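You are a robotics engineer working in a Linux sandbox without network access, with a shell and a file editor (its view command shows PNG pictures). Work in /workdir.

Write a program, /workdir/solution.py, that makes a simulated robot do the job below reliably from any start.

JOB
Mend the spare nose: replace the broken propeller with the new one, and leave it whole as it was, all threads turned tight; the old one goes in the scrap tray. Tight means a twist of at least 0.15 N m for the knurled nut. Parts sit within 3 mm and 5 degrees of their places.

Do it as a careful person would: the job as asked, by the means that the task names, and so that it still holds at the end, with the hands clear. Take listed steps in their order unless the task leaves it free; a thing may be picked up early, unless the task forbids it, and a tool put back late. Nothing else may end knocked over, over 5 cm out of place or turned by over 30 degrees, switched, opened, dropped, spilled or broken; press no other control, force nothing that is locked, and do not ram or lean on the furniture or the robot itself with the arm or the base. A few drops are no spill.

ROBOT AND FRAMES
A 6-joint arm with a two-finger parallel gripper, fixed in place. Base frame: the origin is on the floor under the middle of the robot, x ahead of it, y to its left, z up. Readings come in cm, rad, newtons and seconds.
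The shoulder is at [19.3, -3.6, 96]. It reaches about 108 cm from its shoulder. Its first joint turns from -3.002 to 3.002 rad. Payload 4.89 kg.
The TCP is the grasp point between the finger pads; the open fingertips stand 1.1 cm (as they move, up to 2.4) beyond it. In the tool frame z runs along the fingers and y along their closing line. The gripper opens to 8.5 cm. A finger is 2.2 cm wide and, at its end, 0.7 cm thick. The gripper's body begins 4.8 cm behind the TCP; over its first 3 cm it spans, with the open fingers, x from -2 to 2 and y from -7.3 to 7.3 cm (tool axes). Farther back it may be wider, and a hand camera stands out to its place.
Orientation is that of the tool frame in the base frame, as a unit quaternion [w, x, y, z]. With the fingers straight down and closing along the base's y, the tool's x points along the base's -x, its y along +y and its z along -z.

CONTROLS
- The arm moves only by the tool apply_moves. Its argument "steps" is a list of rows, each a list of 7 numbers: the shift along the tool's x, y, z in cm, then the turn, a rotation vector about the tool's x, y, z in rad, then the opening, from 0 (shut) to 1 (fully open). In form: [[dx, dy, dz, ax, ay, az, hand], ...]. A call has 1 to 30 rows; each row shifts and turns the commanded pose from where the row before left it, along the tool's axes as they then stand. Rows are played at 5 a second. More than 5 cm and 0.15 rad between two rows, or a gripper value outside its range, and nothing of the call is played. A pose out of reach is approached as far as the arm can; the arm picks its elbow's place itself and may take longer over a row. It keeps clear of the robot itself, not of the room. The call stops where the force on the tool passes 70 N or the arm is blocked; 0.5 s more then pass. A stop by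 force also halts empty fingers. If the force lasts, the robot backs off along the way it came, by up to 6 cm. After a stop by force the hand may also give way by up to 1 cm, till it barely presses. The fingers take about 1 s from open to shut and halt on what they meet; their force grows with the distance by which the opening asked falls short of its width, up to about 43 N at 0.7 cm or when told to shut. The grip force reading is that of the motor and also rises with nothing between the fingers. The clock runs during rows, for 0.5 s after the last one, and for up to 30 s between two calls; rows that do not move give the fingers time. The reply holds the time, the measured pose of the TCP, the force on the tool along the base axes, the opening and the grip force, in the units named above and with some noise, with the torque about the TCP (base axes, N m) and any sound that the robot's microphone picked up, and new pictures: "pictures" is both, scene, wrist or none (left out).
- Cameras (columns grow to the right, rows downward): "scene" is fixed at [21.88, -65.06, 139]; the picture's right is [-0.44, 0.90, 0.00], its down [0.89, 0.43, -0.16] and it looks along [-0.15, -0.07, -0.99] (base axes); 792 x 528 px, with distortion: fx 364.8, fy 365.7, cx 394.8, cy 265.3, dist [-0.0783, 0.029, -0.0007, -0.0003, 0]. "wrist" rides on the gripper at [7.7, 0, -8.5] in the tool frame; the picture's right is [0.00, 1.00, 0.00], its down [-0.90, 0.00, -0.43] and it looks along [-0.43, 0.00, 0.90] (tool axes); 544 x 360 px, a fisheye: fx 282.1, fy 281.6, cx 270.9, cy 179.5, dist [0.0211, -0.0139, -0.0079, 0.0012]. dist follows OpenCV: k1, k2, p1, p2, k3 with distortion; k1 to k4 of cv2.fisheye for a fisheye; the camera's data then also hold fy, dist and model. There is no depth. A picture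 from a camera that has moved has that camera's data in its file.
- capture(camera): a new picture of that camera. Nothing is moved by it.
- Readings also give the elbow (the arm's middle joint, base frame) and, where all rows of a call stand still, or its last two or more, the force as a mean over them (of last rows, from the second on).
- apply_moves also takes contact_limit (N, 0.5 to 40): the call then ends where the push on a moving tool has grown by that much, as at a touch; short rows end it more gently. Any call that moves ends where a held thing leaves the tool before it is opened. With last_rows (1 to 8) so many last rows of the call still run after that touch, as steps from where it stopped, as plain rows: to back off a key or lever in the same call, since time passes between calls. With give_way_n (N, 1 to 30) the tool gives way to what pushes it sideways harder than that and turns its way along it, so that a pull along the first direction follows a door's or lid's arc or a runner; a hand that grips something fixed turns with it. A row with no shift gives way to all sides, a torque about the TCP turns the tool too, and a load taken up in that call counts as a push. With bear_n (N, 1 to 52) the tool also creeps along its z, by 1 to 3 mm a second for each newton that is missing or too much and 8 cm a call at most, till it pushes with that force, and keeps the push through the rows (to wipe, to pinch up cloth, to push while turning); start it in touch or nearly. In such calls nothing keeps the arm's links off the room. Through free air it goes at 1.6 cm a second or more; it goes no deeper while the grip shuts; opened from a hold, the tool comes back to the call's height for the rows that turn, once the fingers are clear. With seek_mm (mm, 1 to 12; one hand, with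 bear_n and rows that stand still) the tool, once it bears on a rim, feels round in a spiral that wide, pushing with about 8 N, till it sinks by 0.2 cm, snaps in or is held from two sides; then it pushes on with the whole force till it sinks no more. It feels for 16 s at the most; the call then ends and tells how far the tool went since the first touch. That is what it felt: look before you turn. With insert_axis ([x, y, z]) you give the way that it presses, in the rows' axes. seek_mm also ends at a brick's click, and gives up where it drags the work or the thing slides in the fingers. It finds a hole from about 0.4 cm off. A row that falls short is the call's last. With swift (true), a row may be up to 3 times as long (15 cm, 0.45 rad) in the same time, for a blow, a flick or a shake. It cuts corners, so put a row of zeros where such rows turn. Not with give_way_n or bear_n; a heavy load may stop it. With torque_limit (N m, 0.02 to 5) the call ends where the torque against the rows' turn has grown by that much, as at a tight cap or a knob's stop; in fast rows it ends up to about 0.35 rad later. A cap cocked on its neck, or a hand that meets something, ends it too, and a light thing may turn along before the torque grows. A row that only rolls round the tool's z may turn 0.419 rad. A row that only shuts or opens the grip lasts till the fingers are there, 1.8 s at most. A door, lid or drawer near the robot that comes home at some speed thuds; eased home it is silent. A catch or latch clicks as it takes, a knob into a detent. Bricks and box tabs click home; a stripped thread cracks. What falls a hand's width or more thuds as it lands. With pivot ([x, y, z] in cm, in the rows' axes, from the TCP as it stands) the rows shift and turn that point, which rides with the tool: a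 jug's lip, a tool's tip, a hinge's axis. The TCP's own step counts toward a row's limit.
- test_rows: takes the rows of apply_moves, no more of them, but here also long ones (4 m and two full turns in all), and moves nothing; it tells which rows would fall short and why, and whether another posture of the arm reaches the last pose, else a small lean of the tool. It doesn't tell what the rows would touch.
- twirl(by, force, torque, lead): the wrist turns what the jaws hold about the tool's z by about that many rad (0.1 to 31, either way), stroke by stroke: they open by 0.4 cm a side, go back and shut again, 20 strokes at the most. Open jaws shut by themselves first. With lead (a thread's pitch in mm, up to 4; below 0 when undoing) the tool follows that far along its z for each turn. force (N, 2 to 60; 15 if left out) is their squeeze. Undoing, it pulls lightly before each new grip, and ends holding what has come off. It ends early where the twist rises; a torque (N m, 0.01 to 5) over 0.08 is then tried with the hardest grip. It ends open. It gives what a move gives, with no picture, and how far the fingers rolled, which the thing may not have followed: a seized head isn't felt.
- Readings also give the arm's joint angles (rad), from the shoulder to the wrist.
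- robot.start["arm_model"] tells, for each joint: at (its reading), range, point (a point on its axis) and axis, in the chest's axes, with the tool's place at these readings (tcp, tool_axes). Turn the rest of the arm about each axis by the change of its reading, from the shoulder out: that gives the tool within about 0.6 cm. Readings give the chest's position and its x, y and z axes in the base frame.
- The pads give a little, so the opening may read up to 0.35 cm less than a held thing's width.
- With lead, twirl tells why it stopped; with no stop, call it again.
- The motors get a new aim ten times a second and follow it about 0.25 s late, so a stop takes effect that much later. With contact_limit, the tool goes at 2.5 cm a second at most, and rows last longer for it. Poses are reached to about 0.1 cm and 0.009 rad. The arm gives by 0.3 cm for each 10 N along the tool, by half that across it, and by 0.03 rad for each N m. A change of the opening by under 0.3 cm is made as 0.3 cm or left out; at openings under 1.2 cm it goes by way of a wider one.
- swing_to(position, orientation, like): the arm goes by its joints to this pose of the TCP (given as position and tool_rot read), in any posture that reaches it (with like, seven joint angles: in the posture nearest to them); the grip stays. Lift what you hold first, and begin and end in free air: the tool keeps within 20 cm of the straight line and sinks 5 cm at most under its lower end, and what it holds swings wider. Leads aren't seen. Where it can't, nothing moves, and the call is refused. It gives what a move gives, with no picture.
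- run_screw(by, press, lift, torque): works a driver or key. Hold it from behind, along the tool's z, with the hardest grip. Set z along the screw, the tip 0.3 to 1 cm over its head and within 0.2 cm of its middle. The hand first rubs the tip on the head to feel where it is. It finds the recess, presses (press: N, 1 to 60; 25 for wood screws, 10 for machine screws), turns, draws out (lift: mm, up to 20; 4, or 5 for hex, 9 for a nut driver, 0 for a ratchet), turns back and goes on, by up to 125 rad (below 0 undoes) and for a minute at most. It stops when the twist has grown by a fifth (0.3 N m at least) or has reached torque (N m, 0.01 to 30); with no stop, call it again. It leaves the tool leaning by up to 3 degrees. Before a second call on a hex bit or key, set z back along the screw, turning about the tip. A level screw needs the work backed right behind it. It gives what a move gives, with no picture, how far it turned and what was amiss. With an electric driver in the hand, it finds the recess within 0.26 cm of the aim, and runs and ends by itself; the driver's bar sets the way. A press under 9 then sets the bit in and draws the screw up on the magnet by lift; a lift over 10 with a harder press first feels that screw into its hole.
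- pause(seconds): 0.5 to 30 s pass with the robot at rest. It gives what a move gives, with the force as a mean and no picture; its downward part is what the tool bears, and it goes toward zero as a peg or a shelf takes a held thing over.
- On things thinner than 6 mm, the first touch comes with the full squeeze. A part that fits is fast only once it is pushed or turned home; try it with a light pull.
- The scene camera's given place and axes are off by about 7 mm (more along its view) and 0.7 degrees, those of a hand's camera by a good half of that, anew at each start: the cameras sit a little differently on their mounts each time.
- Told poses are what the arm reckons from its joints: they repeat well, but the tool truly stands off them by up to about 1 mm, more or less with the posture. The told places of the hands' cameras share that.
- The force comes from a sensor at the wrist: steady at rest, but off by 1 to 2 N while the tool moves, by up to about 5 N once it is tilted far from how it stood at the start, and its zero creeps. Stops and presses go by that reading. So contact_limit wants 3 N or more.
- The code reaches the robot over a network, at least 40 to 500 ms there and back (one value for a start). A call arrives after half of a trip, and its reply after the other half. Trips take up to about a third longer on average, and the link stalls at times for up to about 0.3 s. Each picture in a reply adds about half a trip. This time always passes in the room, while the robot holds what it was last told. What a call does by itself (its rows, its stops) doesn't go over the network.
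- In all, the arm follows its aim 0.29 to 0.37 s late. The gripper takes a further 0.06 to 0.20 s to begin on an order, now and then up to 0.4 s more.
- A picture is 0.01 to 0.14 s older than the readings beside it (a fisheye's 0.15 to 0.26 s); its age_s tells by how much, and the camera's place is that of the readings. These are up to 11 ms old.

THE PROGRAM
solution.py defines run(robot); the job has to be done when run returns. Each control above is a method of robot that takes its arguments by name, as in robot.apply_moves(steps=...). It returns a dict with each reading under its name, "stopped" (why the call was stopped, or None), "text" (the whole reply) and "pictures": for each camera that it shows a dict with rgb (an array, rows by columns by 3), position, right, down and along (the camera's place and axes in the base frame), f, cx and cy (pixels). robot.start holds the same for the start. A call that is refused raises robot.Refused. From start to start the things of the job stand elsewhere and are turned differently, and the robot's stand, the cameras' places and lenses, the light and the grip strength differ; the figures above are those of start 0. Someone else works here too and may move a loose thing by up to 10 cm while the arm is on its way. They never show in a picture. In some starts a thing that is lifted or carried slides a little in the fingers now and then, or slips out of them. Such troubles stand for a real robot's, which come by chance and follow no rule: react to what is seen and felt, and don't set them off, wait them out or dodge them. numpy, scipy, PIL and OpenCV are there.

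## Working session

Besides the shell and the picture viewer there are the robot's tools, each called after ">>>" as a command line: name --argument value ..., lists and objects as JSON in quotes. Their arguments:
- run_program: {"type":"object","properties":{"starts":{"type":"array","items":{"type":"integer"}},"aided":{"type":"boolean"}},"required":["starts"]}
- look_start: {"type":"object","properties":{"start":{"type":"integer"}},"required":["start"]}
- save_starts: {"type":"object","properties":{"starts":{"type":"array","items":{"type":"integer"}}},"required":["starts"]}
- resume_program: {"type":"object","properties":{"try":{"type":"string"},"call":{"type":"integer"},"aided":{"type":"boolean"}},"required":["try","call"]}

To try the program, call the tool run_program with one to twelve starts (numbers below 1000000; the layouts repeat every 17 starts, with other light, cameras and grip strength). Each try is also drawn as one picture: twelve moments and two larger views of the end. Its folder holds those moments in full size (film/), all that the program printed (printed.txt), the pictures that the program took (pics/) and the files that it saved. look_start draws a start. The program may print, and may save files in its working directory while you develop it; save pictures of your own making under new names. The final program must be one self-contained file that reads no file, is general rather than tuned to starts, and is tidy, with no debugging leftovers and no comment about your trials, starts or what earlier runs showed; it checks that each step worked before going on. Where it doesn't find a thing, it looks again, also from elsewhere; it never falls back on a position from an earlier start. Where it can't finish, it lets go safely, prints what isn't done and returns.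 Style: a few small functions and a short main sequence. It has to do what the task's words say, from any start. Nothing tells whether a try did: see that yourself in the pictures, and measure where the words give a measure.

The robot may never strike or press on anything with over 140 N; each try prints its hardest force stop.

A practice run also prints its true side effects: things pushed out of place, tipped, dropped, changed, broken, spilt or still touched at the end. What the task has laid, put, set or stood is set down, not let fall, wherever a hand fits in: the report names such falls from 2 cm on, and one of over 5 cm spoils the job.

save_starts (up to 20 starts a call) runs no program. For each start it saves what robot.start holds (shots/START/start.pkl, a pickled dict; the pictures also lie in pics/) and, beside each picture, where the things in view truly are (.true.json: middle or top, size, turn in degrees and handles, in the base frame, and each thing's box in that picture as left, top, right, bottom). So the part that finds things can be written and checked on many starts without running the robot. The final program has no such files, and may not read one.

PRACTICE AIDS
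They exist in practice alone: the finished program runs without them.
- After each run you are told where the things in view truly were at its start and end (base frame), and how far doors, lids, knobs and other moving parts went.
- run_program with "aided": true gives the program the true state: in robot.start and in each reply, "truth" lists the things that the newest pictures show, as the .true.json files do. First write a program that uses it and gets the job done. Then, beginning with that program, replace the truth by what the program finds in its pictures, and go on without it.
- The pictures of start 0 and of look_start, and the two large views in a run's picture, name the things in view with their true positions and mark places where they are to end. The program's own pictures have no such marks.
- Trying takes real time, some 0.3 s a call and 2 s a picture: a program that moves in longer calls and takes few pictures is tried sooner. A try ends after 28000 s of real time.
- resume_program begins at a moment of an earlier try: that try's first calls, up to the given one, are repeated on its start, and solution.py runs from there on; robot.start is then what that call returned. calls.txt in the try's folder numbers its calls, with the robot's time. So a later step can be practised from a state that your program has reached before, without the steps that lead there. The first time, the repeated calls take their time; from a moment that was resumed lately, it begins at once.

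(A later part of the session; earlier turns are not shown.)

```bash
cd /workdir && cat src/b_job.py
```

```text
# ---------------------------------------------------------------- moving

class Arm:
    """The robot's controls in terms of the base frame; notices when the held part is gone."""

    def __init__(self, robot):
        self.robot, self.opening, self.mount, self.held = robot, 1.0, np.zeros(6), None
        self.chest = np.array(robot.start["chest position"]), np.array(robot.start["chest axes"]).T
        self.base = at(self.chest[0] + self.chest[1] @ robot.start["arm_model"]["point"][0], 0)
        self.read(robot.start)

    def read(self, reply):
        self.place, self.force = np.array(reply["position"], float), np.array(reply["wrist_force"], float)
        self.axes = Rotation.from_quat(np.roll(reply["tool_rot"], -1)).as_matrix()
        self.gap, self.joints, self.twist = reply["finger_gap"], reply["joint angles"], reply["torque"][2]

    def do(self, control, **arguments):
        reply = getattr(self.robot, control)(**arguments)
        self.read(reply)
        if self.held and (self.gap < 0.6 * self.held.width or "left the tool" in reply["text"]):
            self.held = None
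            raise Trouble("it slipped out of the fingers")
        return reply

    def stay(self, rows=3, **limits):
        return self.do("apply_moves", steps=[[0, 0, 0, 0, 0, 0, self.opening]] * rows, **limits)

    def set_gap(self, gap):
        self.opening = min(1.0, gap / 8.5)
        self.stay()

    def outward(self, place):
        """The heading at which the wrist's last joint stands in the middle of its range."""
        return bearing(place - self.base) - 0.17

    def easiest(self, heading, place):
        """The heading or its opposite, whichever turns the wrist less."""
        return self.outward(place) + wrap(heading - self.outward(place), np.pi)

    def rows(self, place, axes, step, angle):
        """Rows that lead round the base to a pose, turning the way that keeps the wrist within its range."""
        aim = self.place - self.axes @ (self.force @ self.axes * [0.015, 0.015, 0.03])   # before the arm gave
        first, last = (np.array([apart(p, self.base), bearing(p - self.base), p[2]]) for p in (aim, place))
        z, w = Rotation.from_matrix(axes @ self.axes.T).as_quat()[2:]
        wrist = self.joints[6] + last[1] - first[1]
        yaw = wrist - wrap(wrist - 2 * np.arctan2(z, w))
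        tilt = Rotation.from_matrix(turn(-yaw * UP) @ axes @ self.axes.T).as_rotvec()
        length = np.linalg.norm((last - first) * [1, max(first[0], last[0]), 1])
        poses = []
        for t in np.linspace(0, 1, int(max(length / step, (abs(yaw) + np.linalg.norm(tilt)) / angle)) + 2):
            radius, round_base, height = first + t * (last - first)
            poses.append((at(radius * way(round_base), height), turn(t * yaw * UP) @ turn(t * tilt) @ self.axes))
        return [np.r_[a.T @ (q - p), Rotation.from_matrix(a.T @ b).as_rotvec(), self.opening].tolist()
                for (p, a), (q, b) in zip(poses, poses[1:])]

    def go(self, place, axes=None, step=4.0, **limits):
        """Move to a pose; with a contact_limit, tell whether a touch ended the move."""
        axes = self.axes if axes is None else axes
        rows = self.rows(place, axes, step, 0.14) + [[0, 0, 0, 0, 0, 0, self.opening]]
        for first in range(0, len(rows), 30):
            if self.do("apply_moves", steps=rows[first:first + 30], **limits)["stopped"] and limits:
                return True
        if np.linalg.norm(self.place - place) > 0.8 or Rotation.from_matrix(self.axes.T @ axes).magnitude() > 0.08:
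            raise Trouble("the arm did not get there")
        return False

    def creep(self, place):
        return self.go(place, step=0.15, contact_limit=4)

    def reaches(self, place, axes):
        return "fall short" not in self.robot.test_rows(steps=self.rows(place, axes, 20, 0.7))["text"]

    def within_reach(self, place, axes):
        """The place, drawn toward the base as far as need be."""
        while apart(place, self.base) > 70 and not self.reaches(place, axes):
            place = place - 2 * way(bearing(place - self.base))
        return place

    def look(self, place, heading, pitch=0.0):
        axes = facing(heading, pitch) @ DOWN
        self.go(self.within_reach(place, axes), axes)
        return View(self.robot.capture(camera="wrist")["pictures"]["wrist"], self.mount)

    def swing(self, joints):
        """Go by the joints to these angles, if the robot finds a way."""
        model = self.robot.start["arm_model"]
        place, axes = np.array(model["tcp"]), np.array(model["tool_axes"]).T
        for k in reversed(range(len(joints))):
            change = turn(np.array(model["axis"][k]) * (joints[k] - model["at"][k]))
            place, axes = model["point"][k] + change @ (place - model["point"][k]), change @ axes
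        try:
            return self.do("swing_to", position=(self.chest[0] + self.chest[1] @ place).tolist(), like=joints,
                           orientation=np.roll(Rotation.from_matrix(self.chest[1] @ axes).as_quat(), 1).tolist())
        except self.robot.Refused:
            return None

    def raise_elbow(self):
        """An arm that starts leaning back over its base is brought into the usual elbow-up posture."""
        base, wrist = self.joints[0], self.joints[6]
        if abs(wrap(base - bearing(self.place - self.base))) > np.pi / 2:
            ways = product((-0.1, 0.1, -0.3), (1.3, 1.0), (0, 0.4, -0.4), (0, 0.7, -0.7))
            if not any(self.swing([base + aside, lift, 0.0, elbow, lift + elbow, np.pi / 2, wrist + roll])
                       for lift, elbow, aside, roll in ways):
                raise Trouble("the arm cannot change its posture")


# ---------------------------------------------------------------- the work place

class Job:
    """What is known of the work place in this run."""

    def __init__(self, robot):
        self.arm = Arm(robot)
        self.tip = None                  # of the shaft
        self.heading = None              # along the fitted propeller
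        self.tray = None                 # middle
        self.spots = {}                  # part: where to lay it aside, and the heading for that
        self.places = {}                 # part: the middle of its underside, as last known
        self.seated = {CONE, NUT, WASHER, OLD}
        self.heights = {}                # part: its underside as seen before the repair
        self.grip = None                 # TCP and tool axes in the held part's frame

    @property
    def bench(self):
        return self.tip[2] - NOSE_HEIGHT

    def seat(self, part):
        return self.tip - part.seat * UP

    def over(self, place):
        """The TCP above a place, high enough to pass over the nose."""
        return at(place, self.tip[2] + 6)

    def hand_for(self, foot, frame):
        return foot + frame @ self.grip[0], frame @ self.grip[1]


def nose_guesses(arm):
    """Likely places of the cone: from the scene camera, then from the wrist as it sweeps the bench."""
    z = USUAL_BENCH + NOSE_HEIGHT - 1
    yield from noses(View(arm.robot.capture(camera="scene")["pictures"]["scene"]), z)
    for angle in sorted(np.arange(-1.6, 1.7, 0.53), key=lambda a: abs(a - bearing(arm.place - arm.base))):
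        yield from noses(arm.look(at(arm.base + 66 * way(angle), z + 28), angle), z)


def find_nose(arm):
    for guess in nose_guesses(arm):
        out = arm.outward(guess)
        arm.go(at(arm.base + apart(arm.place, arm.base) * way(out), max(arm.place[2], guess[2] + 25)),
               facing(out) @ DOWN)
        views = [arm.look(guess + facing(out) @ [-12, side, 25], out) for side in (-6, 6)]
        for points in product(*(noses(view, guess[2])[:2] for view in views)):
            cone, miss = meet(views, points)
            if miss < 0.7 and any(apart(p, cone) < 1 for p in blobs(views[1], "red", cone[2], 9.5, 16)):
                return cone, views
    raise Trouble("the nose is nowhere to be seen")


def survey(job):
    """Find the nose, check the wrist camera's mount round it, and find the rack, the tray and both propellers."""
    arm = job.arm
    arm.raise_elbow()
    cone, views = find_nose(arm)
    out = arm.outward(cone)
    for back, height, aside, pitch in ((7, 18, 1.1, 0), (7, 18, -0.6, 0), (7, 10, 0.4, 0.5), (0, 9, -0.8, 0),
                                       (0, 9, 0.8, 0)):
        views.append(arm.look(cone + facing(out) @ [-back, 0, height], out + aside, pitch))
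    arm.mount = calibrate(views)
    job.tip = cone + (CONE.seat - CONE.mark) * UP
    foot, _ = sight_at_seat(job, CONE)
    job.tip, job.heights[CONE] = foot + CONE.seat * UP, foot[2]
    blades = [tip - job.tip for view in views[-2:] for tip in blobs(view, "orange", job.seat(OLD)[2] + 0.6, 0.7, 2)
              if abs(apart(tip, job.tip) - BLADE) < 0.5]
    rack = rectangle(views[:4], "wood", RACK, at(job.tip, job.bench + RACK[2]), 22)
    if not blades or not rack:
        raise Trouble("the broken propeller or the rack is not to be seen")
    job.run = np.median(blades, 0)
    job.heading = arm.easiest(bearing(job.run), job.tip)
    job.places = {part: job.seat(part) for part in job.seated}
    job.spots = rack_spots(job, views[3], *rack)
    job.tray = find_tray(job, views[:4])[0]
    find(job, NEW)


def rack_spots(job, view, middle, angle):
    """Flat places on the rack, clear of its pegs, for the small parts; the bench before it for a propeller."""
    def roughness(spots):
        return sum(view.sample(grid(spot, 1.2, 0.1)).mean(2).std() for spot in spots)

    spots = min(([middle + side * along * way(angle) for along in (-6.2, -1.6, 3.3)] for side in (1, -1)),
                key=roughness)
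    front = way(angle + np.pi / 2) * np.sign(way(angle + np.pi / 2) @ (middle - job.tip))
    spots += [at(middle + 5.5 * front + 0.3 * (spots[2] - spots[0]), job.bench)] * 2
    return {part: (spot, job.arm.easiest(angle, spot)) for part, spot in zip((CONE, WASHER, NUT, OLD, NEW), spots)}


def lookouts(job):
    """Wide views of the work place from several sides."""
    out = job.arm.outward(job.tip)
    for back, aside in ((12, 0.4), (3, 1.6), (3, -1.2), (-4, 0.4), (20, -0.5), (0, 2.6), (0, -2.4)):
        view = job.arm.look(job.tip + facing(out) @ [-back, 0, 19], out + aside)
        yield view


def find_tray(job, views):
    more = lookouts(job)
    while True:
        tray = rectangle(views, "black", TRAY, at(job.tip, job.bench + 0.6 * TRAY[2]), 36)
        if tray:
            return tray
        views = list(islice(more, 2))
        if not views:
            raise Trouble("the scrap tray is nowhere to be seen")


def sight(job, part, foot):
    """Measure a part that is near `foot` from two sides: its underside's middle and, of a propeller, its run."""
    arm, seen, blind = job.arm, [], 0
    arm.opening = 1.0
    for aside in (0.8, -0.8, 0.8, 0.0, -1.6, 1.6, 0.0):
        view = arm.look(job.over(foot), arm.outward(foot) + aside)
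        found = marks(view, part, foot + part.mark * UP, 11)
        blind += not found
        if blind > 1 + 2 * bool(seen):
            break
        if found and apart(found[0].mean(0), foot) > 3:
            foot, seen = at(found[0].mean(0), foot[2]), []
        elif found:
            seen = seen[-1:] + [(view, found[0])]
        if found and len(seen) == 2:
            views, (a, b) = zip(*seen)
            ends, misses = zip(*(meet(views, pair) for pair in zip(a, b if apart(a[0], b[0]) < BLADE else b[::-1])))
            middle = np.mean(ends, 0)
            if max(misses) < 0.25 and job.bench - 1 < middle[2] < job.tip[2] + 4 and marks(view, part, middle, 1):
                job.places[part] = middle - part.mark * UP
                return job.places[part], ends[0] - middle
    return None


def sight_at_seat(job, part):
    found = sight(job, part, job.seat(part))
    if not found or apart(found[0], job.tip) > 2:
        raise Trouble(f"the {part.name} is not to be seen on the nose")
    return found


def find(job, part):
    """Measure a part where it was last known, or else wherever the wide views hint at it."""
    def guesses():
        if part in job.places:
            yield job.places[part]
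        for view in lookouts(job):
            for level, within in ((at(job.tip, job.bench + 0.7), 32), (job.seat(part), 4)):
                for points in marks(view, part, level + part.mark * UP, within)[:2]:
                    yield at(points.mean(0), level[2])

    for guess in guesses():
        found = sight(job, part, guess)
        if found:
            return found
    raise Trouble("it is nowhere to be seen")


# ---------------------------------------------------------------- taking and laying down

def rise(job):
    arm = job.arm
    if arm.place[2] < job.over(arm.place)[2] - 0.5:
        arm.go(arm.place - 4 * arm.axes[:, 2], step=0.4 if arm.held else 2)
        arm.go(arm.within_reach(job.over(arm.place), arm.axes))


def approach(job, place, axes):
    """Go up, across, and down along the fingers to a pose; tell whether something was touched on the way down."""
    arm = job.arm
    rise(job)
    back = place - min(6, job.over(place)[2] - place[2]) * axes[:, 2]
    arm.go(arm.within_reach(job.over(back), axes), axes)
    return any(arm.go(p, axes, step=0.5, contact_limit=5) for p in (arm.within_reach(back, axes), place))


def grasp(job, part, foot, heading, pitch=0.0, roll=0.0, feel=False):
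    """Shut the fingers on a part; with `feel`, they first touch what it lies on."""
    arm = job.arm
    axes = facing(heading, pitch, roll) @ DOWN
    pad = np.array([0.6 * np.sign(pitch), 0, fingertips(part.width)])
    place = foot + (part.hold + 0.5 * abs(pitch) + abs(roll) * part.width / 2) * UP - axes @ pad
    arm.set_gap(part.width + 1.5)
    if approach(job, place + (1.5 if part is not CONE else 1.0) * UP, axes):
        raise Trouble("something is in the way of the hand")
    if arm.creep(place - 0.8 * feel * UP):
        arm.go(arm.place + 0.22 * UP)
    if arm.place[2] > place[2] + 0.8:
        raise Trouble("something is in the way of the fingers")
    arm.set_gap(0)
    if abs(arm.gap - part.width) > 0.3:
        raise Trouble("the fingers did not get hold of it")
    arm.held = part
    job.grip = facing(heading).T @ (place - foot), facing(heading).T @ axes


def release(job):
    arm = job.arm
    arm.held = None
    arm.set_gap(arm.gap + 1.2)
    rise(job)


def lower(job, foot, frame):
    """Bring the held part down till it rests; tell how much higher than `foot` that was."""
    place, axes = job.hand_for(foot, frame)
    if not (approach(job, place + 1.5 * UP, axes) or job.arm.creep(place - 1.5 * UP)):
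        raise Trouble("there is nothing to set it on")
    return job.arm.place[2] - place[2]


def park(job, part):
    spot, heading = job.spots[part]
    lower(job, spot, facing(heading))
    job.places[part] = spot
    release(job)


def stances(job, part, foot, run):
    """Headings, pitches and rolls for taking a part, best first."""
    if part in (OLD, NEW):
        return [(job.arm.easiest(bearing(run), foot), 0, 0)]
    return [(job.spots[part][1], 0, 0)]


def take(job, part, attempt):
    """Get the part into the hand; tell whether it is held squarely."""
    if part in job.seated:
        job.seated.remove(part)
        foot, run, stance = job.seat(part), job.run, (job.heading, 0, 0)
    else:
        foot, run = find(job, part)
        choices = stances(job, part, foot, run)
        stance = choices[attempt % len(choices)]
    on_shaft = apart(foot, job.tip) < 0.6
    grasp(job, part, foot, *stance, feel=part in (NUT, WASHER, OLD) and not on_shaft)
    job.whole_blade = np.sign(run @ way(stance[0]))
    if part is NUT and on_shaft:
        unscrew(job.arm)
    return not any(stance[1:])


def move(job, part, put):
    """Take a part and put it; after a mishap, find it and take it afresh."""
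    arm = job.arm
    for attempt in range(7):
        try:
            if arm.held:
                park(job, part)
            if take(job, part, attempt) or put in (park, scrap):
                return put(job, part)
        except Trouble as trouble:
            print(f"{part.name}: {trouble}")
            if not arm.held:
                release(job)
    raise Trouble(f"gave up on the {part.name}")


# ---------------------------------------------------------------- the steps

def measure_shaft(job):
    """See the shaft's axis in the nut, and feel the height of its tip."""
    arm = job.arm
    foot, _ = sight_at_seat(job, NUT)
    job.heights[NUT] = foot[2]
    arm.set_gap(0)
    place = at(foot, job.tip[2] + fingertips(0))
    if approach(job, place + 1.2 * UP, facing(job.heading) @ DOWN) or not arm.creep(place - 0.8 * UP):
        raise Trouble("the shaft's tip is not where it was seen")
    job.tip = at(foot, arm.place[2] - fingertips(0) + 0.05)
    rise(job)


def unscrew(arm):
    arm.do("apply_moves", steps=[[0, 0, 0, 0, 0, -0.1, 0]] * 8)   # breaks it loose with the hardest grip
    arm.held = None
    if not any("come off" in arm.do("twirl", by=-25, force=20, lead=-1)["text"] for _ in range(5)):
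        raise Trouble("it does not come off its thread")
    arm.held = NUT


def scrap(job, part):
    """Lay the broken propeller lengthwise into the tray, rolling the hand where the tray is far."""
    arm = job.arm
    rise(job)
    out = arm.outward(job.tray)
    views = [arm.look(job.over(job.tray) + 10 * UP, out + aside) for aside in (-1.0, 0.3)]
    job.tray, angle = find_tray(job, views)
    heading = arm.easiest(angle, job.tray)
    foot = at(job.tray - (0.8 + 1.35 * job.whole_blade) * way(heading), job.bench + 0.4)
    for roll in np.arange(5) * 0.12 * np.sign(wrap(out - heading)):
        frame = facing(heading, 0, roll)
        place, axes = job.hand_for(foot, frame)
        if arm.reaches(place + 3 * UP + way(out), axes):
            break
    if lower(job, foot, frame) > 1.2:
        raise Trouble("it does not reach the tray's floor")
    job.places[part] = foot
    release(job)
    hub, run = find(job, part)
    ends = (np.array([hub + 1.11 * run, hub - 0.82 * run]) - job.tray) @ facing(heading)
    if (abs(ends[:, :2]) > np.array(TRAY[:2]) / 2).any() or hub[2] > job.bench + 1.5:
        raise Trouble("it does not lie in the tray")


def fit(job, part, proud=0.0):
    """Lower the held part onto the shaft, feeling for the hole if need be, till it stands `proud` over its seat."""
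    arm = job.arm
    place, axes = job.hand_for(job.seat(part) + proud * UP, facing(job.heading))
    if not approach(job, place + (part.seat - proud + 1) * UP, axes):
        arm.creep(place - 0.7 * UP)
    for reach in (4, 8):
        if arm.place[2] > place[2] + 0.55:
            arm.stay(bear_n=6, seek_mm=reach)
    if abs(arm.place[2] - place[2]) > 0.55:
        raise Trouble("it does not go down the shaft")
    job.places[part] = job.seat(part)


def fit_propeller(job, part):
    fit(job, part)
    release(job)
    for _ in range(4):
        foot, run = sight_at_seat(job, part)
        if abs(foot[2] - job.seat(part)[2]) > 0.5:
            raise Trouble("it does not lie on the backplate")
        askew = wrap(bearing(run) - job.heading, np.pi)
        if abs(askew) < 0.035:
            return
        grasp(job, part, job.seat(part), job.heading + askew)
        job.arm.go(job.arm.place, facing(job.heading) @ DOWN)
        release(job)
    raise Trouble("it does not stay in line")


def fit_washer(job, part):
    fit(job, part)
    release(job)


def fit_nut(job, part):
    """Run the nut down its thread, then turn it in small steps with the hardest grip till it is tight."""
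    arm = job.arm
    fit(job, part, proud=0.6)
    arm.held = None
    if not any("rose to" in arm.do("twirl", by=25, force=20, lead=1, torque=0.3)["text"] for _ in range(5)):
        raise Trouble("it does not run down its thread")
    arm.set_gap(arm.gap)
    arm.go(job.hand_for(job.seat(part), facing(job.heading))[0], facing(job.heading) @ DOWN)
    slack = arm.twist
    arm.set_gap(0)
    for _ in range(40):
        if arm.twist - slack > 0.27:
            break
        arm.do("apply_moves", steps=[[0, 0, 0, 0, 0, 0.015, 0], [0] * 7])
    else:
        raise Trouble("it does not get tight")
    release(job)
    check_height(job, part)


def fit_cone(job, part):
    fit(job, part, proud=0.15)
    if "snap" not in job.arm.stay(8, bear_n=27)["text"]:
        raise Trouble("it does not snap on")
    job.arm.go(job.arm.place)
    release(job)
    check_height(job, part)


def check_height(job, part):
    if abs(sight_at_seat(job, part)[0][2] - job.heights[part]) > 0.3:
        raise Trouble("it does not sit as low as before")


def withdraw(job):
    """Set down what is still held and take the hand away."""
    with suppress(Trouble, job.arm.robot.Refused):
        if job.arm.held:
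            park(job, job.arm.held)
    with suppress(Trouble, job.arm.robot.Refused):
        if job.tip is not None:
            release(job)
            job.arm.look(job.tip + facing(job.arm.outward(job.tip)) @ [-14, 0, 20], job.arm.outward(job.tip))


def run(robot):
    job = Job(robot)
    steps = [("find the nose and its parts", survey),
             ("take the cone off", move, CONE, park),
             ("measure the shaft", measure_shaft),
             ("undo the nut", move, NUT, park),
             ("take the washer off", move, WASHER, park),
             ("lay the broken propeller in the scrap tray", move, OLD, scrap),
             ("fit the new propeller", move, NEW, fit_propeller),
             ("fit the washer", move, WASHER, fit_washer),
             ("tighten the nut", move, NUT, fit_nut),
             ("snap the cone on", move, CONE, fit_cone)]
    try:
        while steps:
            _, step, *arguments = steps[0]
            step(job, *arguments)
            steps.pop(0)
        print("The nose is mended.")
    except (Trouble, robot.Refused) as trouble:
        print(f"Stopped: {trouble}. Not done: " + "; ".join(step[0] for step in steps))
    withdraw(job)
```

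```bash
cd /workdir && cat dev/hook.py dev/t.py build.sh; ls runs; ls runs/019*
```

```text
# ======== development hook
import pickle as _pk, builtins as _b, traceback as _tb
_LOG = open('log.txt', 'w'); _N = [0]; _T = {}; _C = [0]; _JOB = []
def _log(*a): _b.print(*a, file=_LOG, flush=True)
def print(*a): _log('PRINT', *a); _b.print('[%s]' % _C[0], *a)
np.set_printoptions(precision=2, suppress=True, linewidth=200)
_SKIP = ('elbow','joint angles','chest position','chest axes','clock','position','torque','wrist_force','finger_gap','gripper_force','tool_rot',"joints allow a turn about the tool's z of",'mean force')
class _Spy:
    def __init__(s, r): s.r = r; s.start = r.start; s.Refused = r.Refused; s.last = r.start
    def __getattr__(s, name):
        def call(**k):
            if name == 'apply_moves' and 'DROP' in globals(): k = DROP(s, k)
            l = getattr(s.r, name)(**k); _C[0] += 1
            for t in l.get('truth') or []: _T[t['name']] = t
            if name == 'capture':
                _N[0] += 1; _pk.dump(dict(pic=l['pictures'][k['camera']], truth=l.get('truth'), mount=_JOB[0].arm.mount), open('%03d.pkl' % _N[0], 'wb')); _log('  pic', _N[0])
            elif name == 'test_rows':
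                if 'every row' not in l['text']: _log('  test', l['text'][:110])
            else:
                s.last = l
                _log('  #%d' % _C[0], name[:5], l.get('clock'), l.get('position'), l.get('wrist_force'), l['torque'][2], l.get('finger_gap'), 'q7 %.1f' % l['joint angles'][6], {a: b for a, b in k.items() if a not in ('steps', 'position', 'orientation')} or '', *[x[:150] for x in l['text'].split('\n') if x.split(':')[0] not in _SKIP and 'changed by as much' not in x])
            return l
        return call
def _wrap(name):
    f = globals()[name]
    def g(*a, **k):
        _log(name.upper(), *[x.name if isinstance(x, Part) else getattr(x, '__name__', x) for x in a[1:] if not isinstance(x, (list, View)) and np.ndim(x) < 2 or isinstance(x, Part)], k or '')
        r = f(*a, **k)
        if r is not None and name not in ('find_nose',): _log(' ->', name, r)
        if name == 'sight':
            t = [v for n, v in _T.items() if a[1].name in n]
            if t: _log('    truth', t[0].get('centre'), t[0].get('foot_top_z'), t[0].get('yaw'), t[0].get('tilt'))
        return r
    g.__name__ = name; globals()[name] = g
for _n in ('sight', 'grasp', 'park', 'scrap', 'fit', 'lower', 'find_tray', 'calibrate', 'measure_shaft', 'rack_spots', 'find_nose'): _wrap(_n)
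_init = Job.__init__
def _i(s, r): _init(s, r); _JOB.append(s)
Job.__init__ = _i
_run = run
def run(robot): _run(_Spy(robot))
import sys,glob,pickle,json,time
sys.path.insert(0,'/workdir/dev'); sys.path.insert(0,'/workdir/src')
from a_vision import *
from mont import mont
np.set_printoptions(precision=2,suppress=True,linewidth=170)
RUNS=['015_start1','015_start2','015_start3','015_start4','016_start15','016_start6','016_start5','016_start7','016_start8','016_start9','016_start11']
M=pickle.load(open('/workdir/dev/mounts.pkl','rb'))
def L(f,m=None):
    d=pickle.load(open(f,'rb')); v=View(d['pic'],np.zeros(6) if m is None else m); v.d=d; v.T={t['name']:t for t in d.get('truth') or []}; return v
def views(s,pat): return [L(f,M[s]) for f in sorted(glob.glob(f'/workdir/runs/{s}/{pat}.pkl'))]
#!/bin/sh
cd /workdir; cat src/a_vision.py src/b_job.py "$@" > solution.py && python3 -m py_compile solution.py && wc -l solution.py
002_start0
003_start0
004_start0
005_start0
006_start0
007_start0
008_start0
009_start0
010_start0
011_start0
012_start0
013_start10
014_start10
015_start1
015_start2
015_start3
015_start4
016_start10
016_start11
016_start15
016_start5
016_start6
016_start7
016_start8
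016_start9
017_start10
018_start10
019_start0
019_start10
runs/019_start0:
001.pkl
002.pkl
003.pkl
004.pkl
005.pkl
006.pkl
007.pkl
008.pkl
009.pkl
010.pkl
011.pkl
012.pkl
013.pkl
014.pkl
015.pkl
016.pkl
017.pkl
018.pkl
019.pkl
020.pkl
021.pkl
022.pkl
023.pkl
024.pkl
025.pkl
026.pkl
027.pkl
028.pkl
029.pkl
030.pkl
031.pkl
032.pkl
033.pkl
034.pkl
035.pkl
036.pkl
037.pkl
038.pkl
039.pkl
040.pkl
calls.txt
film
film.png
log.txt
pics
printed.txt
solution.py

runs/019_start10:
001.pkl
calls.txt
film
film.png
log.txt
pics
printed.txt
solution.py
```

```bash
cd /workdir && cat runs/019_start0/printed.txt; cut -c1-230 runs/019_start0/log.txt | head -230
```

```text
[132] broken propeller: the arm did not get there
[309] The nose is mended.
FIND_NOSE 
  pic 1
  #2 apply 3.8 [6.79, -50.44, 111.96] [-0.4, 0.2, -0.2] 0.0 8.53 q7 -0.3 
  #3 apply 5.9 [14.62, -66.85, 111.96] [-0.1, 0.3, 0.2] -0.01 8.53 q7 -0.1 
  pic 2
  #5 apply 8.2 [26.6, -66.7, 112.03] [0.0, -0.2, -0.2] 0.0 8.53 q7 0.1 
  pic 3
  #8 apply 11.5 [19.8, -71.37, 103.62] [0.8, 0.2, 0.8] 0.0 8.53 q7 -1.1 
  pic 4
  #11 apply 15.8 [20.02, -71.38, 103.6] [0.0, 0.4, 0.3] -0.02 8.53 q7 0.6 
  pic 5
  #14 apply 19.7 [19.89, -71.37, 95.68] [-0.1, 0.0, 2.5] 0.01 8.53 q7 -0.4 
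  pic 6
  #17 apply 24.0 [19.98, -78.32, 94.71] [0.2, 0.3, 0.2] 0.0 8.53 q7 0.8 
  pic 7
  #20 apply 28.1 [19.97, -78.4, 94.59] [-0.1, 0.0, 0.3] -0.01 8.53 q7 -0.8 
  pic 8
CALIBRATE 
 -> calibrate [0.42 0.28 0.07 0.   0.   0.  ]
SIGHT spinner cone [ 19.98 -78.39  84.23] 
  #23 apply 30.6 [19.96, -78.42, 92.7] [0.1, 0.3, 0.7] -0.02 8.53 q7 -0.8 
  pic 9
  #26 apply 34.8 [19.96, -78.38, 92.69] [0.9, 0.3, 0.3] -0.02 8.53 q7 0.8 
  pic 10
 -> sight (array([ 20.61, -78.46,  84.45]), array([0., 0., 0.]))
    truth [20.4, -78.4, 86.8] [84.5, 89.1] -135.0 0
RACK_SPOTS [ 10.36 -68.21  74.75] 0.7853981633974483 
 -> rack_spots {Part(name='spinner cone', width=3.95, seat=2.5, hold=0.6, mark=1.4): (array([  5.97, -72.6 ,  74.75]), np.float64(-2.356194490192345)), Part(name='washer', width=2.08, seat=2.6, hold=0.1, mark=0.7): (array([  9.23,
FIND_TRAY 
 -> find_tray (array([  1.11, -84.71,  75.51]), np.float64(2.8012534494508987))
  #28 apply 39.5 [20.46, -66.43, 106.02] [0.3, -0.1, 0.1] -0.01 8.53 q7 -0.4 
  pic 11
SIGHT new propeller [ 28.   -64.5   74.65] 
  #30 apply 43.5 [27.96, -64.49, 92.95] [0.1, 0.1, 0.1] -0.01 8.53 q7 -0.8 
  pic 12
  #32 apply 48.3 [27.99, -64.48, 92.98] [0.0, 0.0, 0.4] -0.01 8.53 q7 0.8 
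  pic 13
 -> sight (array([ 27.65, -64.35,  75.96]), array([ 6.44, -6.42, -0.04]))
    truth [27.5, -64.3, 76.5] [76.0, 77.0] -45.0 0
GRASP spinner cone [ 20.61 -78.46  84.45] -2.3523606463038442 0 0 {'feel': False}
  #34 apply 51.9 [27.99, -64.48, 92.98] [0.1, 0.0, 0.2] -0.01 5.44 q7 0.8 
  #36 apply 54.2 [20.56, -78.51, 92.91] [0.2, 0.2, 0.3] 0.0 5.44 q7 0.8 
  #38 apply 55.9 [20.6, -78.51, 92.9] [0.2, 0.2, 0.5] 0.0 5.44 q7 0.8 {'contact_limit': 5}
  #39 apply 59.0 [20.64, -78.41, 88.34] [0.0, 0.4, 0.8] -0.01 5.44 q7 0.8 {'contact_limit': 5}
  #40 apply 61.5 [20.61, -78.46, 87.27] [0.1, 0.1, 0.2] -0.02 5.44 q7 0.8 {'contact_limit': 4}
  #41 apply 63.7 [20.53, -78.36, 87.31] [-2.7, 4.9, 1.3] 0.01 3.99 q7 0.8 
PARK spinner cone 
LOWER [  5.97 -72.6   74.75] 
  #42 apply 67.0 [20.56, -78.41, 91.4] [0.1, -0.1, 0.0] -0.01 3.99 q7 0.8  heard: pop
  #44 apply 68.5 [20.55, -78.4, 92.9] [0.1, 0.0, -0.3] -0.01 3.99 q7 0.8 
  #46 apply 70.9 [5.91, -72.59, 92.9] [0.7, 0.2, 0.1] -0.01 3.99 q7 0.6 
  #48 apply 75.5 [5.94, -72.62, 85.09] [0.4, 0.4, -0.3] -0.04 3.99 q7 0.6 {'contact_limit': 5}
  #49 apply 79.2 [5.94, -72.63, 79.08] [0.0, 0.5, 0.3] -0.01 3.99 q7 0.6 {'contact_limit': 5}
  #50 apply 82.7 [5.94, -72.6, 77.56] [0.3, 0.2, 1.3] -0.01 3.99 q7 0.6 {'contact_limit': 4}
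 -> lower -0.032995304977987416
  #51 apply 84.6 [5.94, -72.6, 77.56] [0.4, 0.2, 1.0] -0.01 5.17 q7 0.6 
  #52 apply 86.3 [5.95, -72.6, 81.56] [-0.2, 0.5, 0.4] -0.02 5.17 q7 0.6 
  #54 apply 88.3 [5.9, -72.61, 92.99] [0.1, -0.2, 0.5] -0.02 5.17 q7 0.6 
MEASURE_SHAFT 
SIGHT knurled nut [ 20.61 -78.46  85.05] 
  #56 apply 92.0 [20.59, -78.53, 92.95] [-0.1, 0.3, 0.4] -0.02 8.53 q7 -0.8 
  pic 14
  #59 apply 96.0 [20.62, -78.42, 92.95] [0.0, 0.3, 0.6] -0.01 8.53 q7 0.8 
  pic 15
 -> sight (array([ 20.59, -78.52,  84.82]), array([0., 0., 0.]))
    truth [20.4, -78.4, 85.6] [85.1, 86.1] -135.0 0
  #61 apply 99.3 [20.62, -78.42, 92.95] [0.0, 0.3, 0.4] -0.01 0.0 q7 0.8 
  #63 apply 100.8 [20.58, -78.57, 92.97] [0.4, 0.5, 0.7] -0.02 0.0 q7 0.8 
  #65 apply 102.4 [20.54, -78.48, 92.99] [0.1, 0.3, 0.4] -0.02 0.0 q7 0.8 {'contact_limit': 5}
  #66 apply 104.5 [20.66, -78.52, 90.58] [-0.4, 0.3, 0.6] 0.0 0.0 q7 0.8 {'contact_limit': 5}
  #67 apply 107.6 [20.65, -78.55, 89.41] [0.2, 0.3, 1.0] -0.01 0.0 q7 0.8 {'contact_limit': 4}
  #68 apply 109.3 [20.65, -78.54, 93.44] [-0.3, 0.1, 0.4] -0.03 0.0 q7 0.8 
  #70 apply 110.8 [20.64, -78.51, 93.01] [0.0, 0.1, 0.5] -0.02 0.0 q7 0.8 
GRASP knurled nut [ 20.59 -78.52  85.13] -2.3523606463038442 0 0 {'feel': False}
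  #71 apply 113.0 [20.64, -78.51, 93.01] [-0.1, 0.0, 0.5] -0.02 3.89 q7 0.8 
  #73 apply 114.6 [20.58, -78.56, 93.01] [-0.1, -0.5, 0.6] -0.02 3.89 q7 0.8 
  #75 apply 116.1 [20.53, -78.47, 93.13] [-0.1, -0.1, 0.5] -0.02 3.89 q7 0.8 {'contact_limit': 5}
  #76 apply 119.0 [20.6, -78.55, 89.04] [-0.1, 0.0, 0.2] -0.01 3.89 q7 0.8 {'contact_limit': 5}
  #77 apply 122.1 [20.62, -78.56, 87.61] [0.2, -0.1, 0.2] -0.01 3.89 q7 0.8 {'contact_limit': 4}
  #78 apply 124.0 [20.48, -78.42, 87.66] [-2.9, 4.3, 1.2] 0.0 2.35 q7 0.8 
  #79 apply 126.7 [20.46, -78.4, 87.68] [-3.6, 4.5, 1.5] -0.04 2.35 q7 0.0 
  #80 twirl 195.4 [20.44, -78.47, 87.94] [0.2, 0.4, 0.6] 0.0 3.59 q7 -2.6 {'by': -25, 'force': 20, 'lead': -1} fingers rolled: -15.184 strokes: 6
  #81 twirl 261.1 [20.47, -78.4, 88.24] [0.2, 0.5, 0.1] -0.01 3.59 q7 -2.6 {'by': -25, 'force': 20, 'lead': -1} fingers rolled: -12.566 strokes: 5
  #82 twirl 308.5 [20.44, -78.43, 88.92] [0.1, 0.5, -0.2] -0.02 2.35 q7 -2.6 {'by': -25, 'force': 20, 'lead': -1} fingers rolled: -9.425 strokes: 4 stopped: it has come off its thread and is still held
PARK knurled nut 
LOWER [ 12.69 -65.88  74.75] 
  #83 apply 311.6 [20.5, -78.35, 92.97] [-0.1, 0.3, 0.1] -0.02 2.35 q7 -2.6 
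  #85 apply 313.1 [20.5, -78.34, 92.96] [0.0, 0.3, 0.2] -0.03 2.35 q7 -2.6 
  #86 apply 319.2 [12.64, -65.86, 93.01] [0.0, 0.6, 0.4] -0.01 2.35 q7 0.7 
  #87 apply 323.8 [12.62, -65.91, 84.74] [0.1, 0.4, 0.8] 0.0 2.35 q7 0.7 {'contact_limit': 5}
  #88 apply 327.3 [12.77, -65.81, 78.74] [-0.2, 0.5, 0.8] -0.01 2.35 q7 0.7 {'contact_limit': 5}
  #89 apply 330.3 [12.76, -65.85, 77.53] [0.2, 0.2, 1.0] -0.01 2.35 q7 0.7 {'contact_limit': 4}
 -> lower 0.29753410678671344
  #90 apply 332.3 [12.76, -65.85, 77.53] [0.0, 0.4, 0.3] 0.0 3.59 q7 0.7 
  #91 apply 334.0 [12.75, -65.84, 81.54] [-0.2, 0.5, 0.3] -0.02 3.59 q7 0.7 
  #92 apply 335.7 [12.71, -65.88, 93.0] [0.2, 0.6, 0.2] -0.03 3.59 q7 0.7 
GRASP washer [ 20.59 -78.52  84.43] -2.3523606463038442 0 0 {'feel': False}
  #93 apply 337.2 [12.71, -65.89, 92.98] [-0.1, 0.5, 0.2] -0.03 3.59 q7 0.7 
  #95 apply 339.4 [20.56, -78.49, 93.11] [-0.2, 0.9, 0.5] -0.01 3.59 q7 0.8 
  #97 apply 340.9 [20.59, -78.58, 93.03] [-0.1, 0.7, 0.6] -0.02 3.59 q7 0.8 {'contact_limit': 5}
  #98 apply 344.1 [20.52, -78.49, 88.45] [0.2, 0.4, 0.7] -0.01 3.59 q7 0.8 {'contact_limit': 5}
  #99 apply 347.4 [20.58, -78.59, 86.89] [-0.3, 0.3, 0.6] -0.02 3.59 q7 0.8 {'contact_limit': 4}
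  #100 apply 349.5 [20.46, -78.49, 86.91] [-2.9, 4.1, 1.1] -0.01 2.08 q7 0.8 
PARK washer 
LOWER [  9.23 -69.34  74.75] 
  #101 apply 352.8 [20.49, -78.45, 90.95] [0.0, 0.6, 0.0] -0.02 2.08 q7 0.8 
  #103 apply 354.4 [20.5, -78.45, 93.03] [0.2, 0.3, 0.2] -0.01 2.08 q7 0.8 
  #104 apply 356.3 [9.17, -69.4, 93.02] [0.4, 0.8, 0.7] -0.01 2.08 q7 0.6 
  #105 apply 360.9 [9.28, -69.32, 84.95] [0.2, 0.7, 0.5] -0.02 2.08 q7 0.6 {'contact_limit': 5}
  #106 apply 364.6 [9.26, -69.3, 78.66] [0.0, 0.7, 1.0] 0.0 2.08 q7 0.6 {'contact_limit': 5}
  #107 apply 368.1 [9.29, -69.3, 77.32] [0.0, 0.4, 0.8] -0.01 2.08 q7 0.6 {'contact_limit': 4}
 -> lower 0.06524839250099035
  #108 apply 370.0 [9.29, -69.29, 77.32] [0.0, 0.4, 0.4] -0.01 3.32 q7 0.6 
  #109 apply 371.8 [9.26, -69.29, 81.31] [0.1, 0.6, 0.4] -0.02 3.32 q7 0.6 
  #110 apply 373.5 [9.29, -69.29, 93.06] [0.1, 0.6, 0.2] -0.03 3.32 q7 0.6 
GRASP broken propeller [ 20.59 -78.52  83.43] -2.3523606463038442 0 0 {'feel': False}
  #111 apply 375.0 [9.29, -69.28, 93.03] [-0.1, 0.5, 0.2] -0.03 3.32 q7 0.6 
  #113 apply 377.1 [20.62, -78.5, 93.04] [-0.1, 0.5, 0.5] 0.0 3.28 q7 0.8 
  #115 apply 378.6 [20.6, -78.5, 93.06] [-0.1, 0.5, 0.5] 0.0 3.28 q7 0.8 {'contact_limit': 5}
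  #116 apply 382.2 [20.52, -78.56, 87.55] [0.5, 0.5, 0.8] 0.0 3.28 q7 0.8 {'contact_limit': 5}
  #117 apply 385.5 [20.7, -78.47, 86.02] [0.3, 0.4, 0.8] 0.0 3.28 q7 0.8 {'contact_limit': 4}
  #118 apply 387.6 [20.58, -78.37, 86.02] [-1.2, 3.2, 1.9] -0.03 1.89 q7 0.8 
SCRAP broken propeller 
  #119 apply 390.9 [20.62, -78.47, 90.08] [0.1, 0.3, 0.6] -0.02 1.89 q7 0.8 
  #121 apply 392.5 [20.71, -78.41, 93.05] [-0.2, 0.4, 0.8] -0.03 1.89 q7 0.8 
  #123 apply 395.1 [1.07, -84.68, 103.01] [0.0, 0.7, 0.3] -0.01 1.89 q7 1.0 
  pic 16
  #126 apply 398.7 [1.11, -84.69, 103.05] [-0.1, 0.4, 0.2] -0.01 1.89 q7 -0.3 
  pic 17
FIND_TRAY 
 -> find_tray (array([  3.34, -48.27,  75.59]), np.float64(1.5184364492350666))
LOWER [  3.45 -46.12  74.43] 
  #129 apply 403.3 [3.42, -46.1, 93.14] [0.2, 0.4, 0.6] -0.01 1.89 q7 -0.3 
  #130 apply 408.0 [3.43, -46.06, 84.56] [0.3, 0.6, 0.7] -0.01 1.89 q7 -0.3 {'contact_limit': 5}
  #131 apply 411.7 [3.43, -46.06, 78.44] [-0.2, 0.6, 0.4] -0.01 1.89 q7 -0.3 {'contact_limit': 5}
  #132 apply 416.9 [3.41, -46.06, 78.16] [0.0, 0.9, 0.4] -0.02 1.89 q7 -0.3 {'contact_limit': 4}
PRINT broken propeller: the arm did not get there
PARK broken propeller 
LOWER [  8.48 -62.31  73.95] 
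  #133 apply 420.2 [3.44, -46.03, 82.15] [0.0, 1.0, 0.0] -0.03 1.89 q7 -0.3 
  #134 apply 421.9 [3.43, -46.03, 92.99] [-0.5, 0.3, 0.2] -0.03 1.89 q7 -0.3 
  #135 apply 424.2 [8.41, -62.4, 93.11] [-0.2, 0.6, 0.5] -0.03 1.89 q7 0.6 
  #136 apply 429.2 [8.51, -62.28, 83.98] [0.0, 0.5, 0.9] -0.02 1.89 q7 0.6 {'contact_limit': 5}
  #137 apply 432.7 [8.47, -62.26, 77.98] [0.0, 0.6, 0.6] -0.01 1.89 q7 0.6 {'contact_limit': 5}
  #138 apply 435.9 [8.46, -62.22, 76.63] [-0.2, 0.3, 1.4] -0.01 1.89 q7 0.6 {'contact_limit': 4}
 -> lower 0.12267696392954974
  #139 apply 437.7 [8.46, -62.21, 76.63] [-0.3, 0.4, 1.0] -0.03 3.13 q7 0.6 
  #140 apply 439.4 [8.45, -62.21, 80.65] [0.0, 0.5, 0.4] -0.03 3.13 q7 0.6 
  #141 apply 441.3 [8.52, -62.18, 93.05] [0.1, 0.2, 0.6] -0.02 3.13 q7 0.6 
SIGHT broken propeller [  8.48 -62.31  73.95] 
  #142 apply 444.6 [8.47, -62.31, 93.07] [0.0, 0.7, 0.4] -0.02 8.53 q7 -0.8 
  pic 18
  #144 apply 449.4 [8.49, -62.32, 93.08] [0.3, 0.6, 0.5] -0.02 8.53 q7 0.8 
  pic 19
 -> sight (array([  8.38, -62.48,  73.91]), array([-6.35, -6.35, -0.42]))
    truth [7.4, -63.2, 74.5] [74.0, 75.0] -135.0 0
GRASP broken propeller [  8.38 -62.48  73.91] -2.3557283105030455 0 0 {'feel': True}
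  #146 apply 452.8 [8.49, -62.32, 93.08] [0.1, 0.7, 0.9] -0.01 3.44 q7 0.8 
  #147 apply 454.3 [8.4, -62.46, 93.0] [0.3, 0.5, 0.7] -0.01 3.44 q7 0.6 
  #148 apply 459.2 [8.42, -62.5, 84.1] [-0.5, 0.6, 0.6] -0.01 3.44 q7 0.6 {'contact_limit': 5}
  #149 apply 462.9 [8.36, -62.49, 77.96] [0.3, 0.7, 0.9] -0.01 3.44 q7 0.6 {'contact_limit': 5}
  #150 apply 466.3 [8.37, -62.48, 76.54] [-0.3, 0.9, 1.3] 0.0 3.44 q7 0.6 {'contact_limit': 4}
  #151 apply 467.6 [8.37, -62.48, 76.8] [-0.1, 0.7, 0.6] -0.02 3.44 q7 0.6 
  #152 apply 469.7 [8.37, -62.48, 76.8] [0.2, 0.7, 0.7] -0.02 1.91 q7 0.6 
SCRAP broken propeller 
  #153 apply 473.1 [8.39, -62.46, 80.87] [0.1, 0.4, -0.1] -0.03 1.91 q7 0.6 
  #154 apply 475.0 [8.36, -62.43, 93.04] [0.3, 0.1, 0.7] -0.03 1.91 q7 0.6 
  #155 apply 477.1 [3.41, -48.28, 102.98] [0.2, 0.5, 0.5] -0.03 1.91 q7 0.9 
  pic 20
  #157 apply 480.6 [3.28, -48.21, 103.15] [0.0, 0.4, 1.1] -0.02 1.91 q7 -0.4 
  pic 21
FIND_TRAY 
  #159 apply 484.4 [20.53, -66.46, 105.96] [-0.2, 0.6, 0.7] -0.02 1.91 q7 -0.4 
  pic 22
  #162 apply 487.8 [20.53, -75.56, 106.05] [-0.5, 0.7, 0.7] -0.03 1.91 q7 -1.6 
  pic 23
 -> find_tray (array([  0.84, -85.02,  75.59]), np.float64(2.827433388230814))
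LOWER [ -1.21 -84.36  74.43] 
  #166 apply 492.2 [-1.24, -84.25, 93.01] [0.1, 0.3, 0.7] 0.0 1.91 q7 -1.5 
  #168 apply 497.2 [-1.22, -84.27, 84.56] [0.1, 0.2, 1.0] -0.01 1.91 q7 -1.5 {'contact_limit': 5}
  #169 apply 500.9 [-1.14, -84.37, 78.43] [0.2, 0.4, 0.6] -0.01 1.91 q7 -1.5 {'contact_limit': 5}
  #170 apply 503.9 [-1.14, -84.4, 77.21] [0.3, 0.0, 1.4] -0.02 1.91 q7 -1.5 {'contact_limit': 4}
 -> lower 0.22714285714285154
  #171 apply 505.8 [-1.14, -84.4, 77.21] [0.2, 0.3, 0.7] -0.02 3.13 q7 -1.5 
  #172 apply 507.6 [-1.2, -84.36, 81.26] [0.0, 0.6, 0.6] -0.02 3.13 q7 -1.5 
  #174 apply 509.6 [-1.19, -84.42, 93.02] [0.0, 0.0, 0.4] -0.04 3.13 q7 -1.5 
SIGHT broken propeller [ -1.21 -84.36  74.43] 
  #176 apply 512.1 [-1.2, -84.31, 92.98] [0.1, 0.2, 0.4] -0.02 8.53 q7 -0.8 
  pic 24
  #179 apply 516.5 [-1.21, -84.31, 93.13] [0.2, 0.5, 0.2] -0.02 8.53 q7 0.8 
  pic 25
 -> sight (array([ -0.95, -84.5 ,  74.54]), array([ 8.51, -2.85, -0.51]))
    truth [0.0, -84.8, 74.9] [74.4, 75.4] -19.0 0
SIGHT new propeller [ 27.65 -64.35  75.96] 
  #181 apply 521.6 [27.66, -64.33, 93.09] [0.3, 0.1, 0.7] -0.01 8.53 q7 -0.8 
  pic 26
  #183 apply 526.1 [27.64, -64.33, 93.08] [0.3, 0.3, 0.4] -0.01 8.53 q7 0.8 
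  pic 27
 -> sight (array([ 27.67, -64.32,  76.02]), array([ 6.43, -6.38,  0.03]))
    truth [27.5, -64.3, 76.5] [76.0, 77.0] -45.0 0
GRASP new propeller [ 27.67 -64.32  76.02] -0.7815230102486006 0 0 {'feel': False}
  #185 apply 529.9 [27.64, -64.33, 93.08] [0.2, 0.3, 0.4] -0.01 3.36 q7 0.8 
  #186 apply 533.2 [27.68, -64.38, 93.09] [-0.2, 0.6, 0.8] -0.02 3.36 q7 -0.7 
  #187 apply 537.2 [27.68, -64.41, 86.1] [0.4, 0.3, 1.0] 0.0 3.36 q7 -0.7 {'contact_limit': 5}
  #188 apply 540.7 [27.52, -64.31, 80.09] [0.1, 0.5, 1.0] -0.03 3.36 q7 -0.7 {'contact_limit': 5}
  #189 apply 543.8 [27.67, -64.36, 78.57] [0.4, 0.5, 0.7] -0.02 3.36 q7 -0.7 {'contact_limit': 4}
  #190 apply 545.9 [27.68, -64.36, 78.57] [0.2, 0.2, 0.9] -0.01 1.91 q7 -0.7 
FIT new propeller 
  #191 apply 549.2 [27.7, -64.29, 82.66] [0.1, 0.6, -0.2] -0.02 1.91 q7 -0.7 
  #192 apply 550.9 [27.72, -64.33, 92.99] [0.1, 0.3, 0.3] -0.04 1.91 q7 -0.7 
  #194 apply 554.7 [20.56, -78.54, 92.95] [0.3, 0.4, 0.8] -0.02 1.91 q7 0.8 
  #196 apply 556.2 [20.64, -78.5, 93.04] [0.4, 0.3, 0.6] -0.03 1.91 q7 0.8 {'contact_limit': 5}
  #197 apply 558.5 [20.54, -78.54, 90.59] [0.3, 0.5, 0.7] -0.03 1.91 q7 0.8 {'contact_limit': 5}
  #198 apply 561.3 [20.53, -78.54, 89.61] [0.3, 0.3, 1.3] -0.02 1.91 q7 0.8 {'contact_limit': 4}
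  #199 apply 568.2 [20.34, -78.53, 86.0] [0.7, 0.5, 1.7] -0.01 1.91 q7 0.8 {'bear_n': 6, 'seek_mm': 4} the tool went since the first touch: [-0.2, 0.0, -3.59] stopped in row 3: it sank and bears again, or is held from two sides; t
  #200 apply 570.2 [20.35, -78.53, 86.0] [0.3, 0.4, 0.8] -0.02 3.13 q7 0.8 
  #201 apply 571.9 [20.33, -78.55, 89.99] [0.4, 0.4, 0.7] -0.02 3.13 q7 0.8 
  #203 apply 573.5 [20.35, -78.59, 93.0] [0.6, 0.4, 0.2] -0.03 3.13 q7 0.8 
SIGHT new propeller [ 20.59 -78.52  83.43] 
  #205 apply 577.2 [20.61, -78.47, 93.04] [0.3, 0.5, 0.7] -0.01 8.53 q7 -0.8 
  pic 28
  #208 apply 582.1 [20.62, -78.49, 93.06] [0.2, -0.1, 0.5] -0.01 8.53 q7 0.8 
  pic 29
 -> sight (array([ 20.65, -78.46,  83.36]), array([ 6.41,  6.44, -0.02]))
    truth [20.5, -78.4, 83.9] [83.4, 84.4] -135.0 0
SIGHT washer [  9.23 -69.34  74.75] 
  #210 apply 587.6 [9.27, -69.29, 93.01] [0.5, -0.1, 0.9] -0.03 8.53 q7 -0.8 
  pic 30
  #212 apply 591.8 [9.2, -69.4, 93.03] [0.5, 0.2, 0.8] -0.02 8.53 q7 0.8 
  pic 31
```

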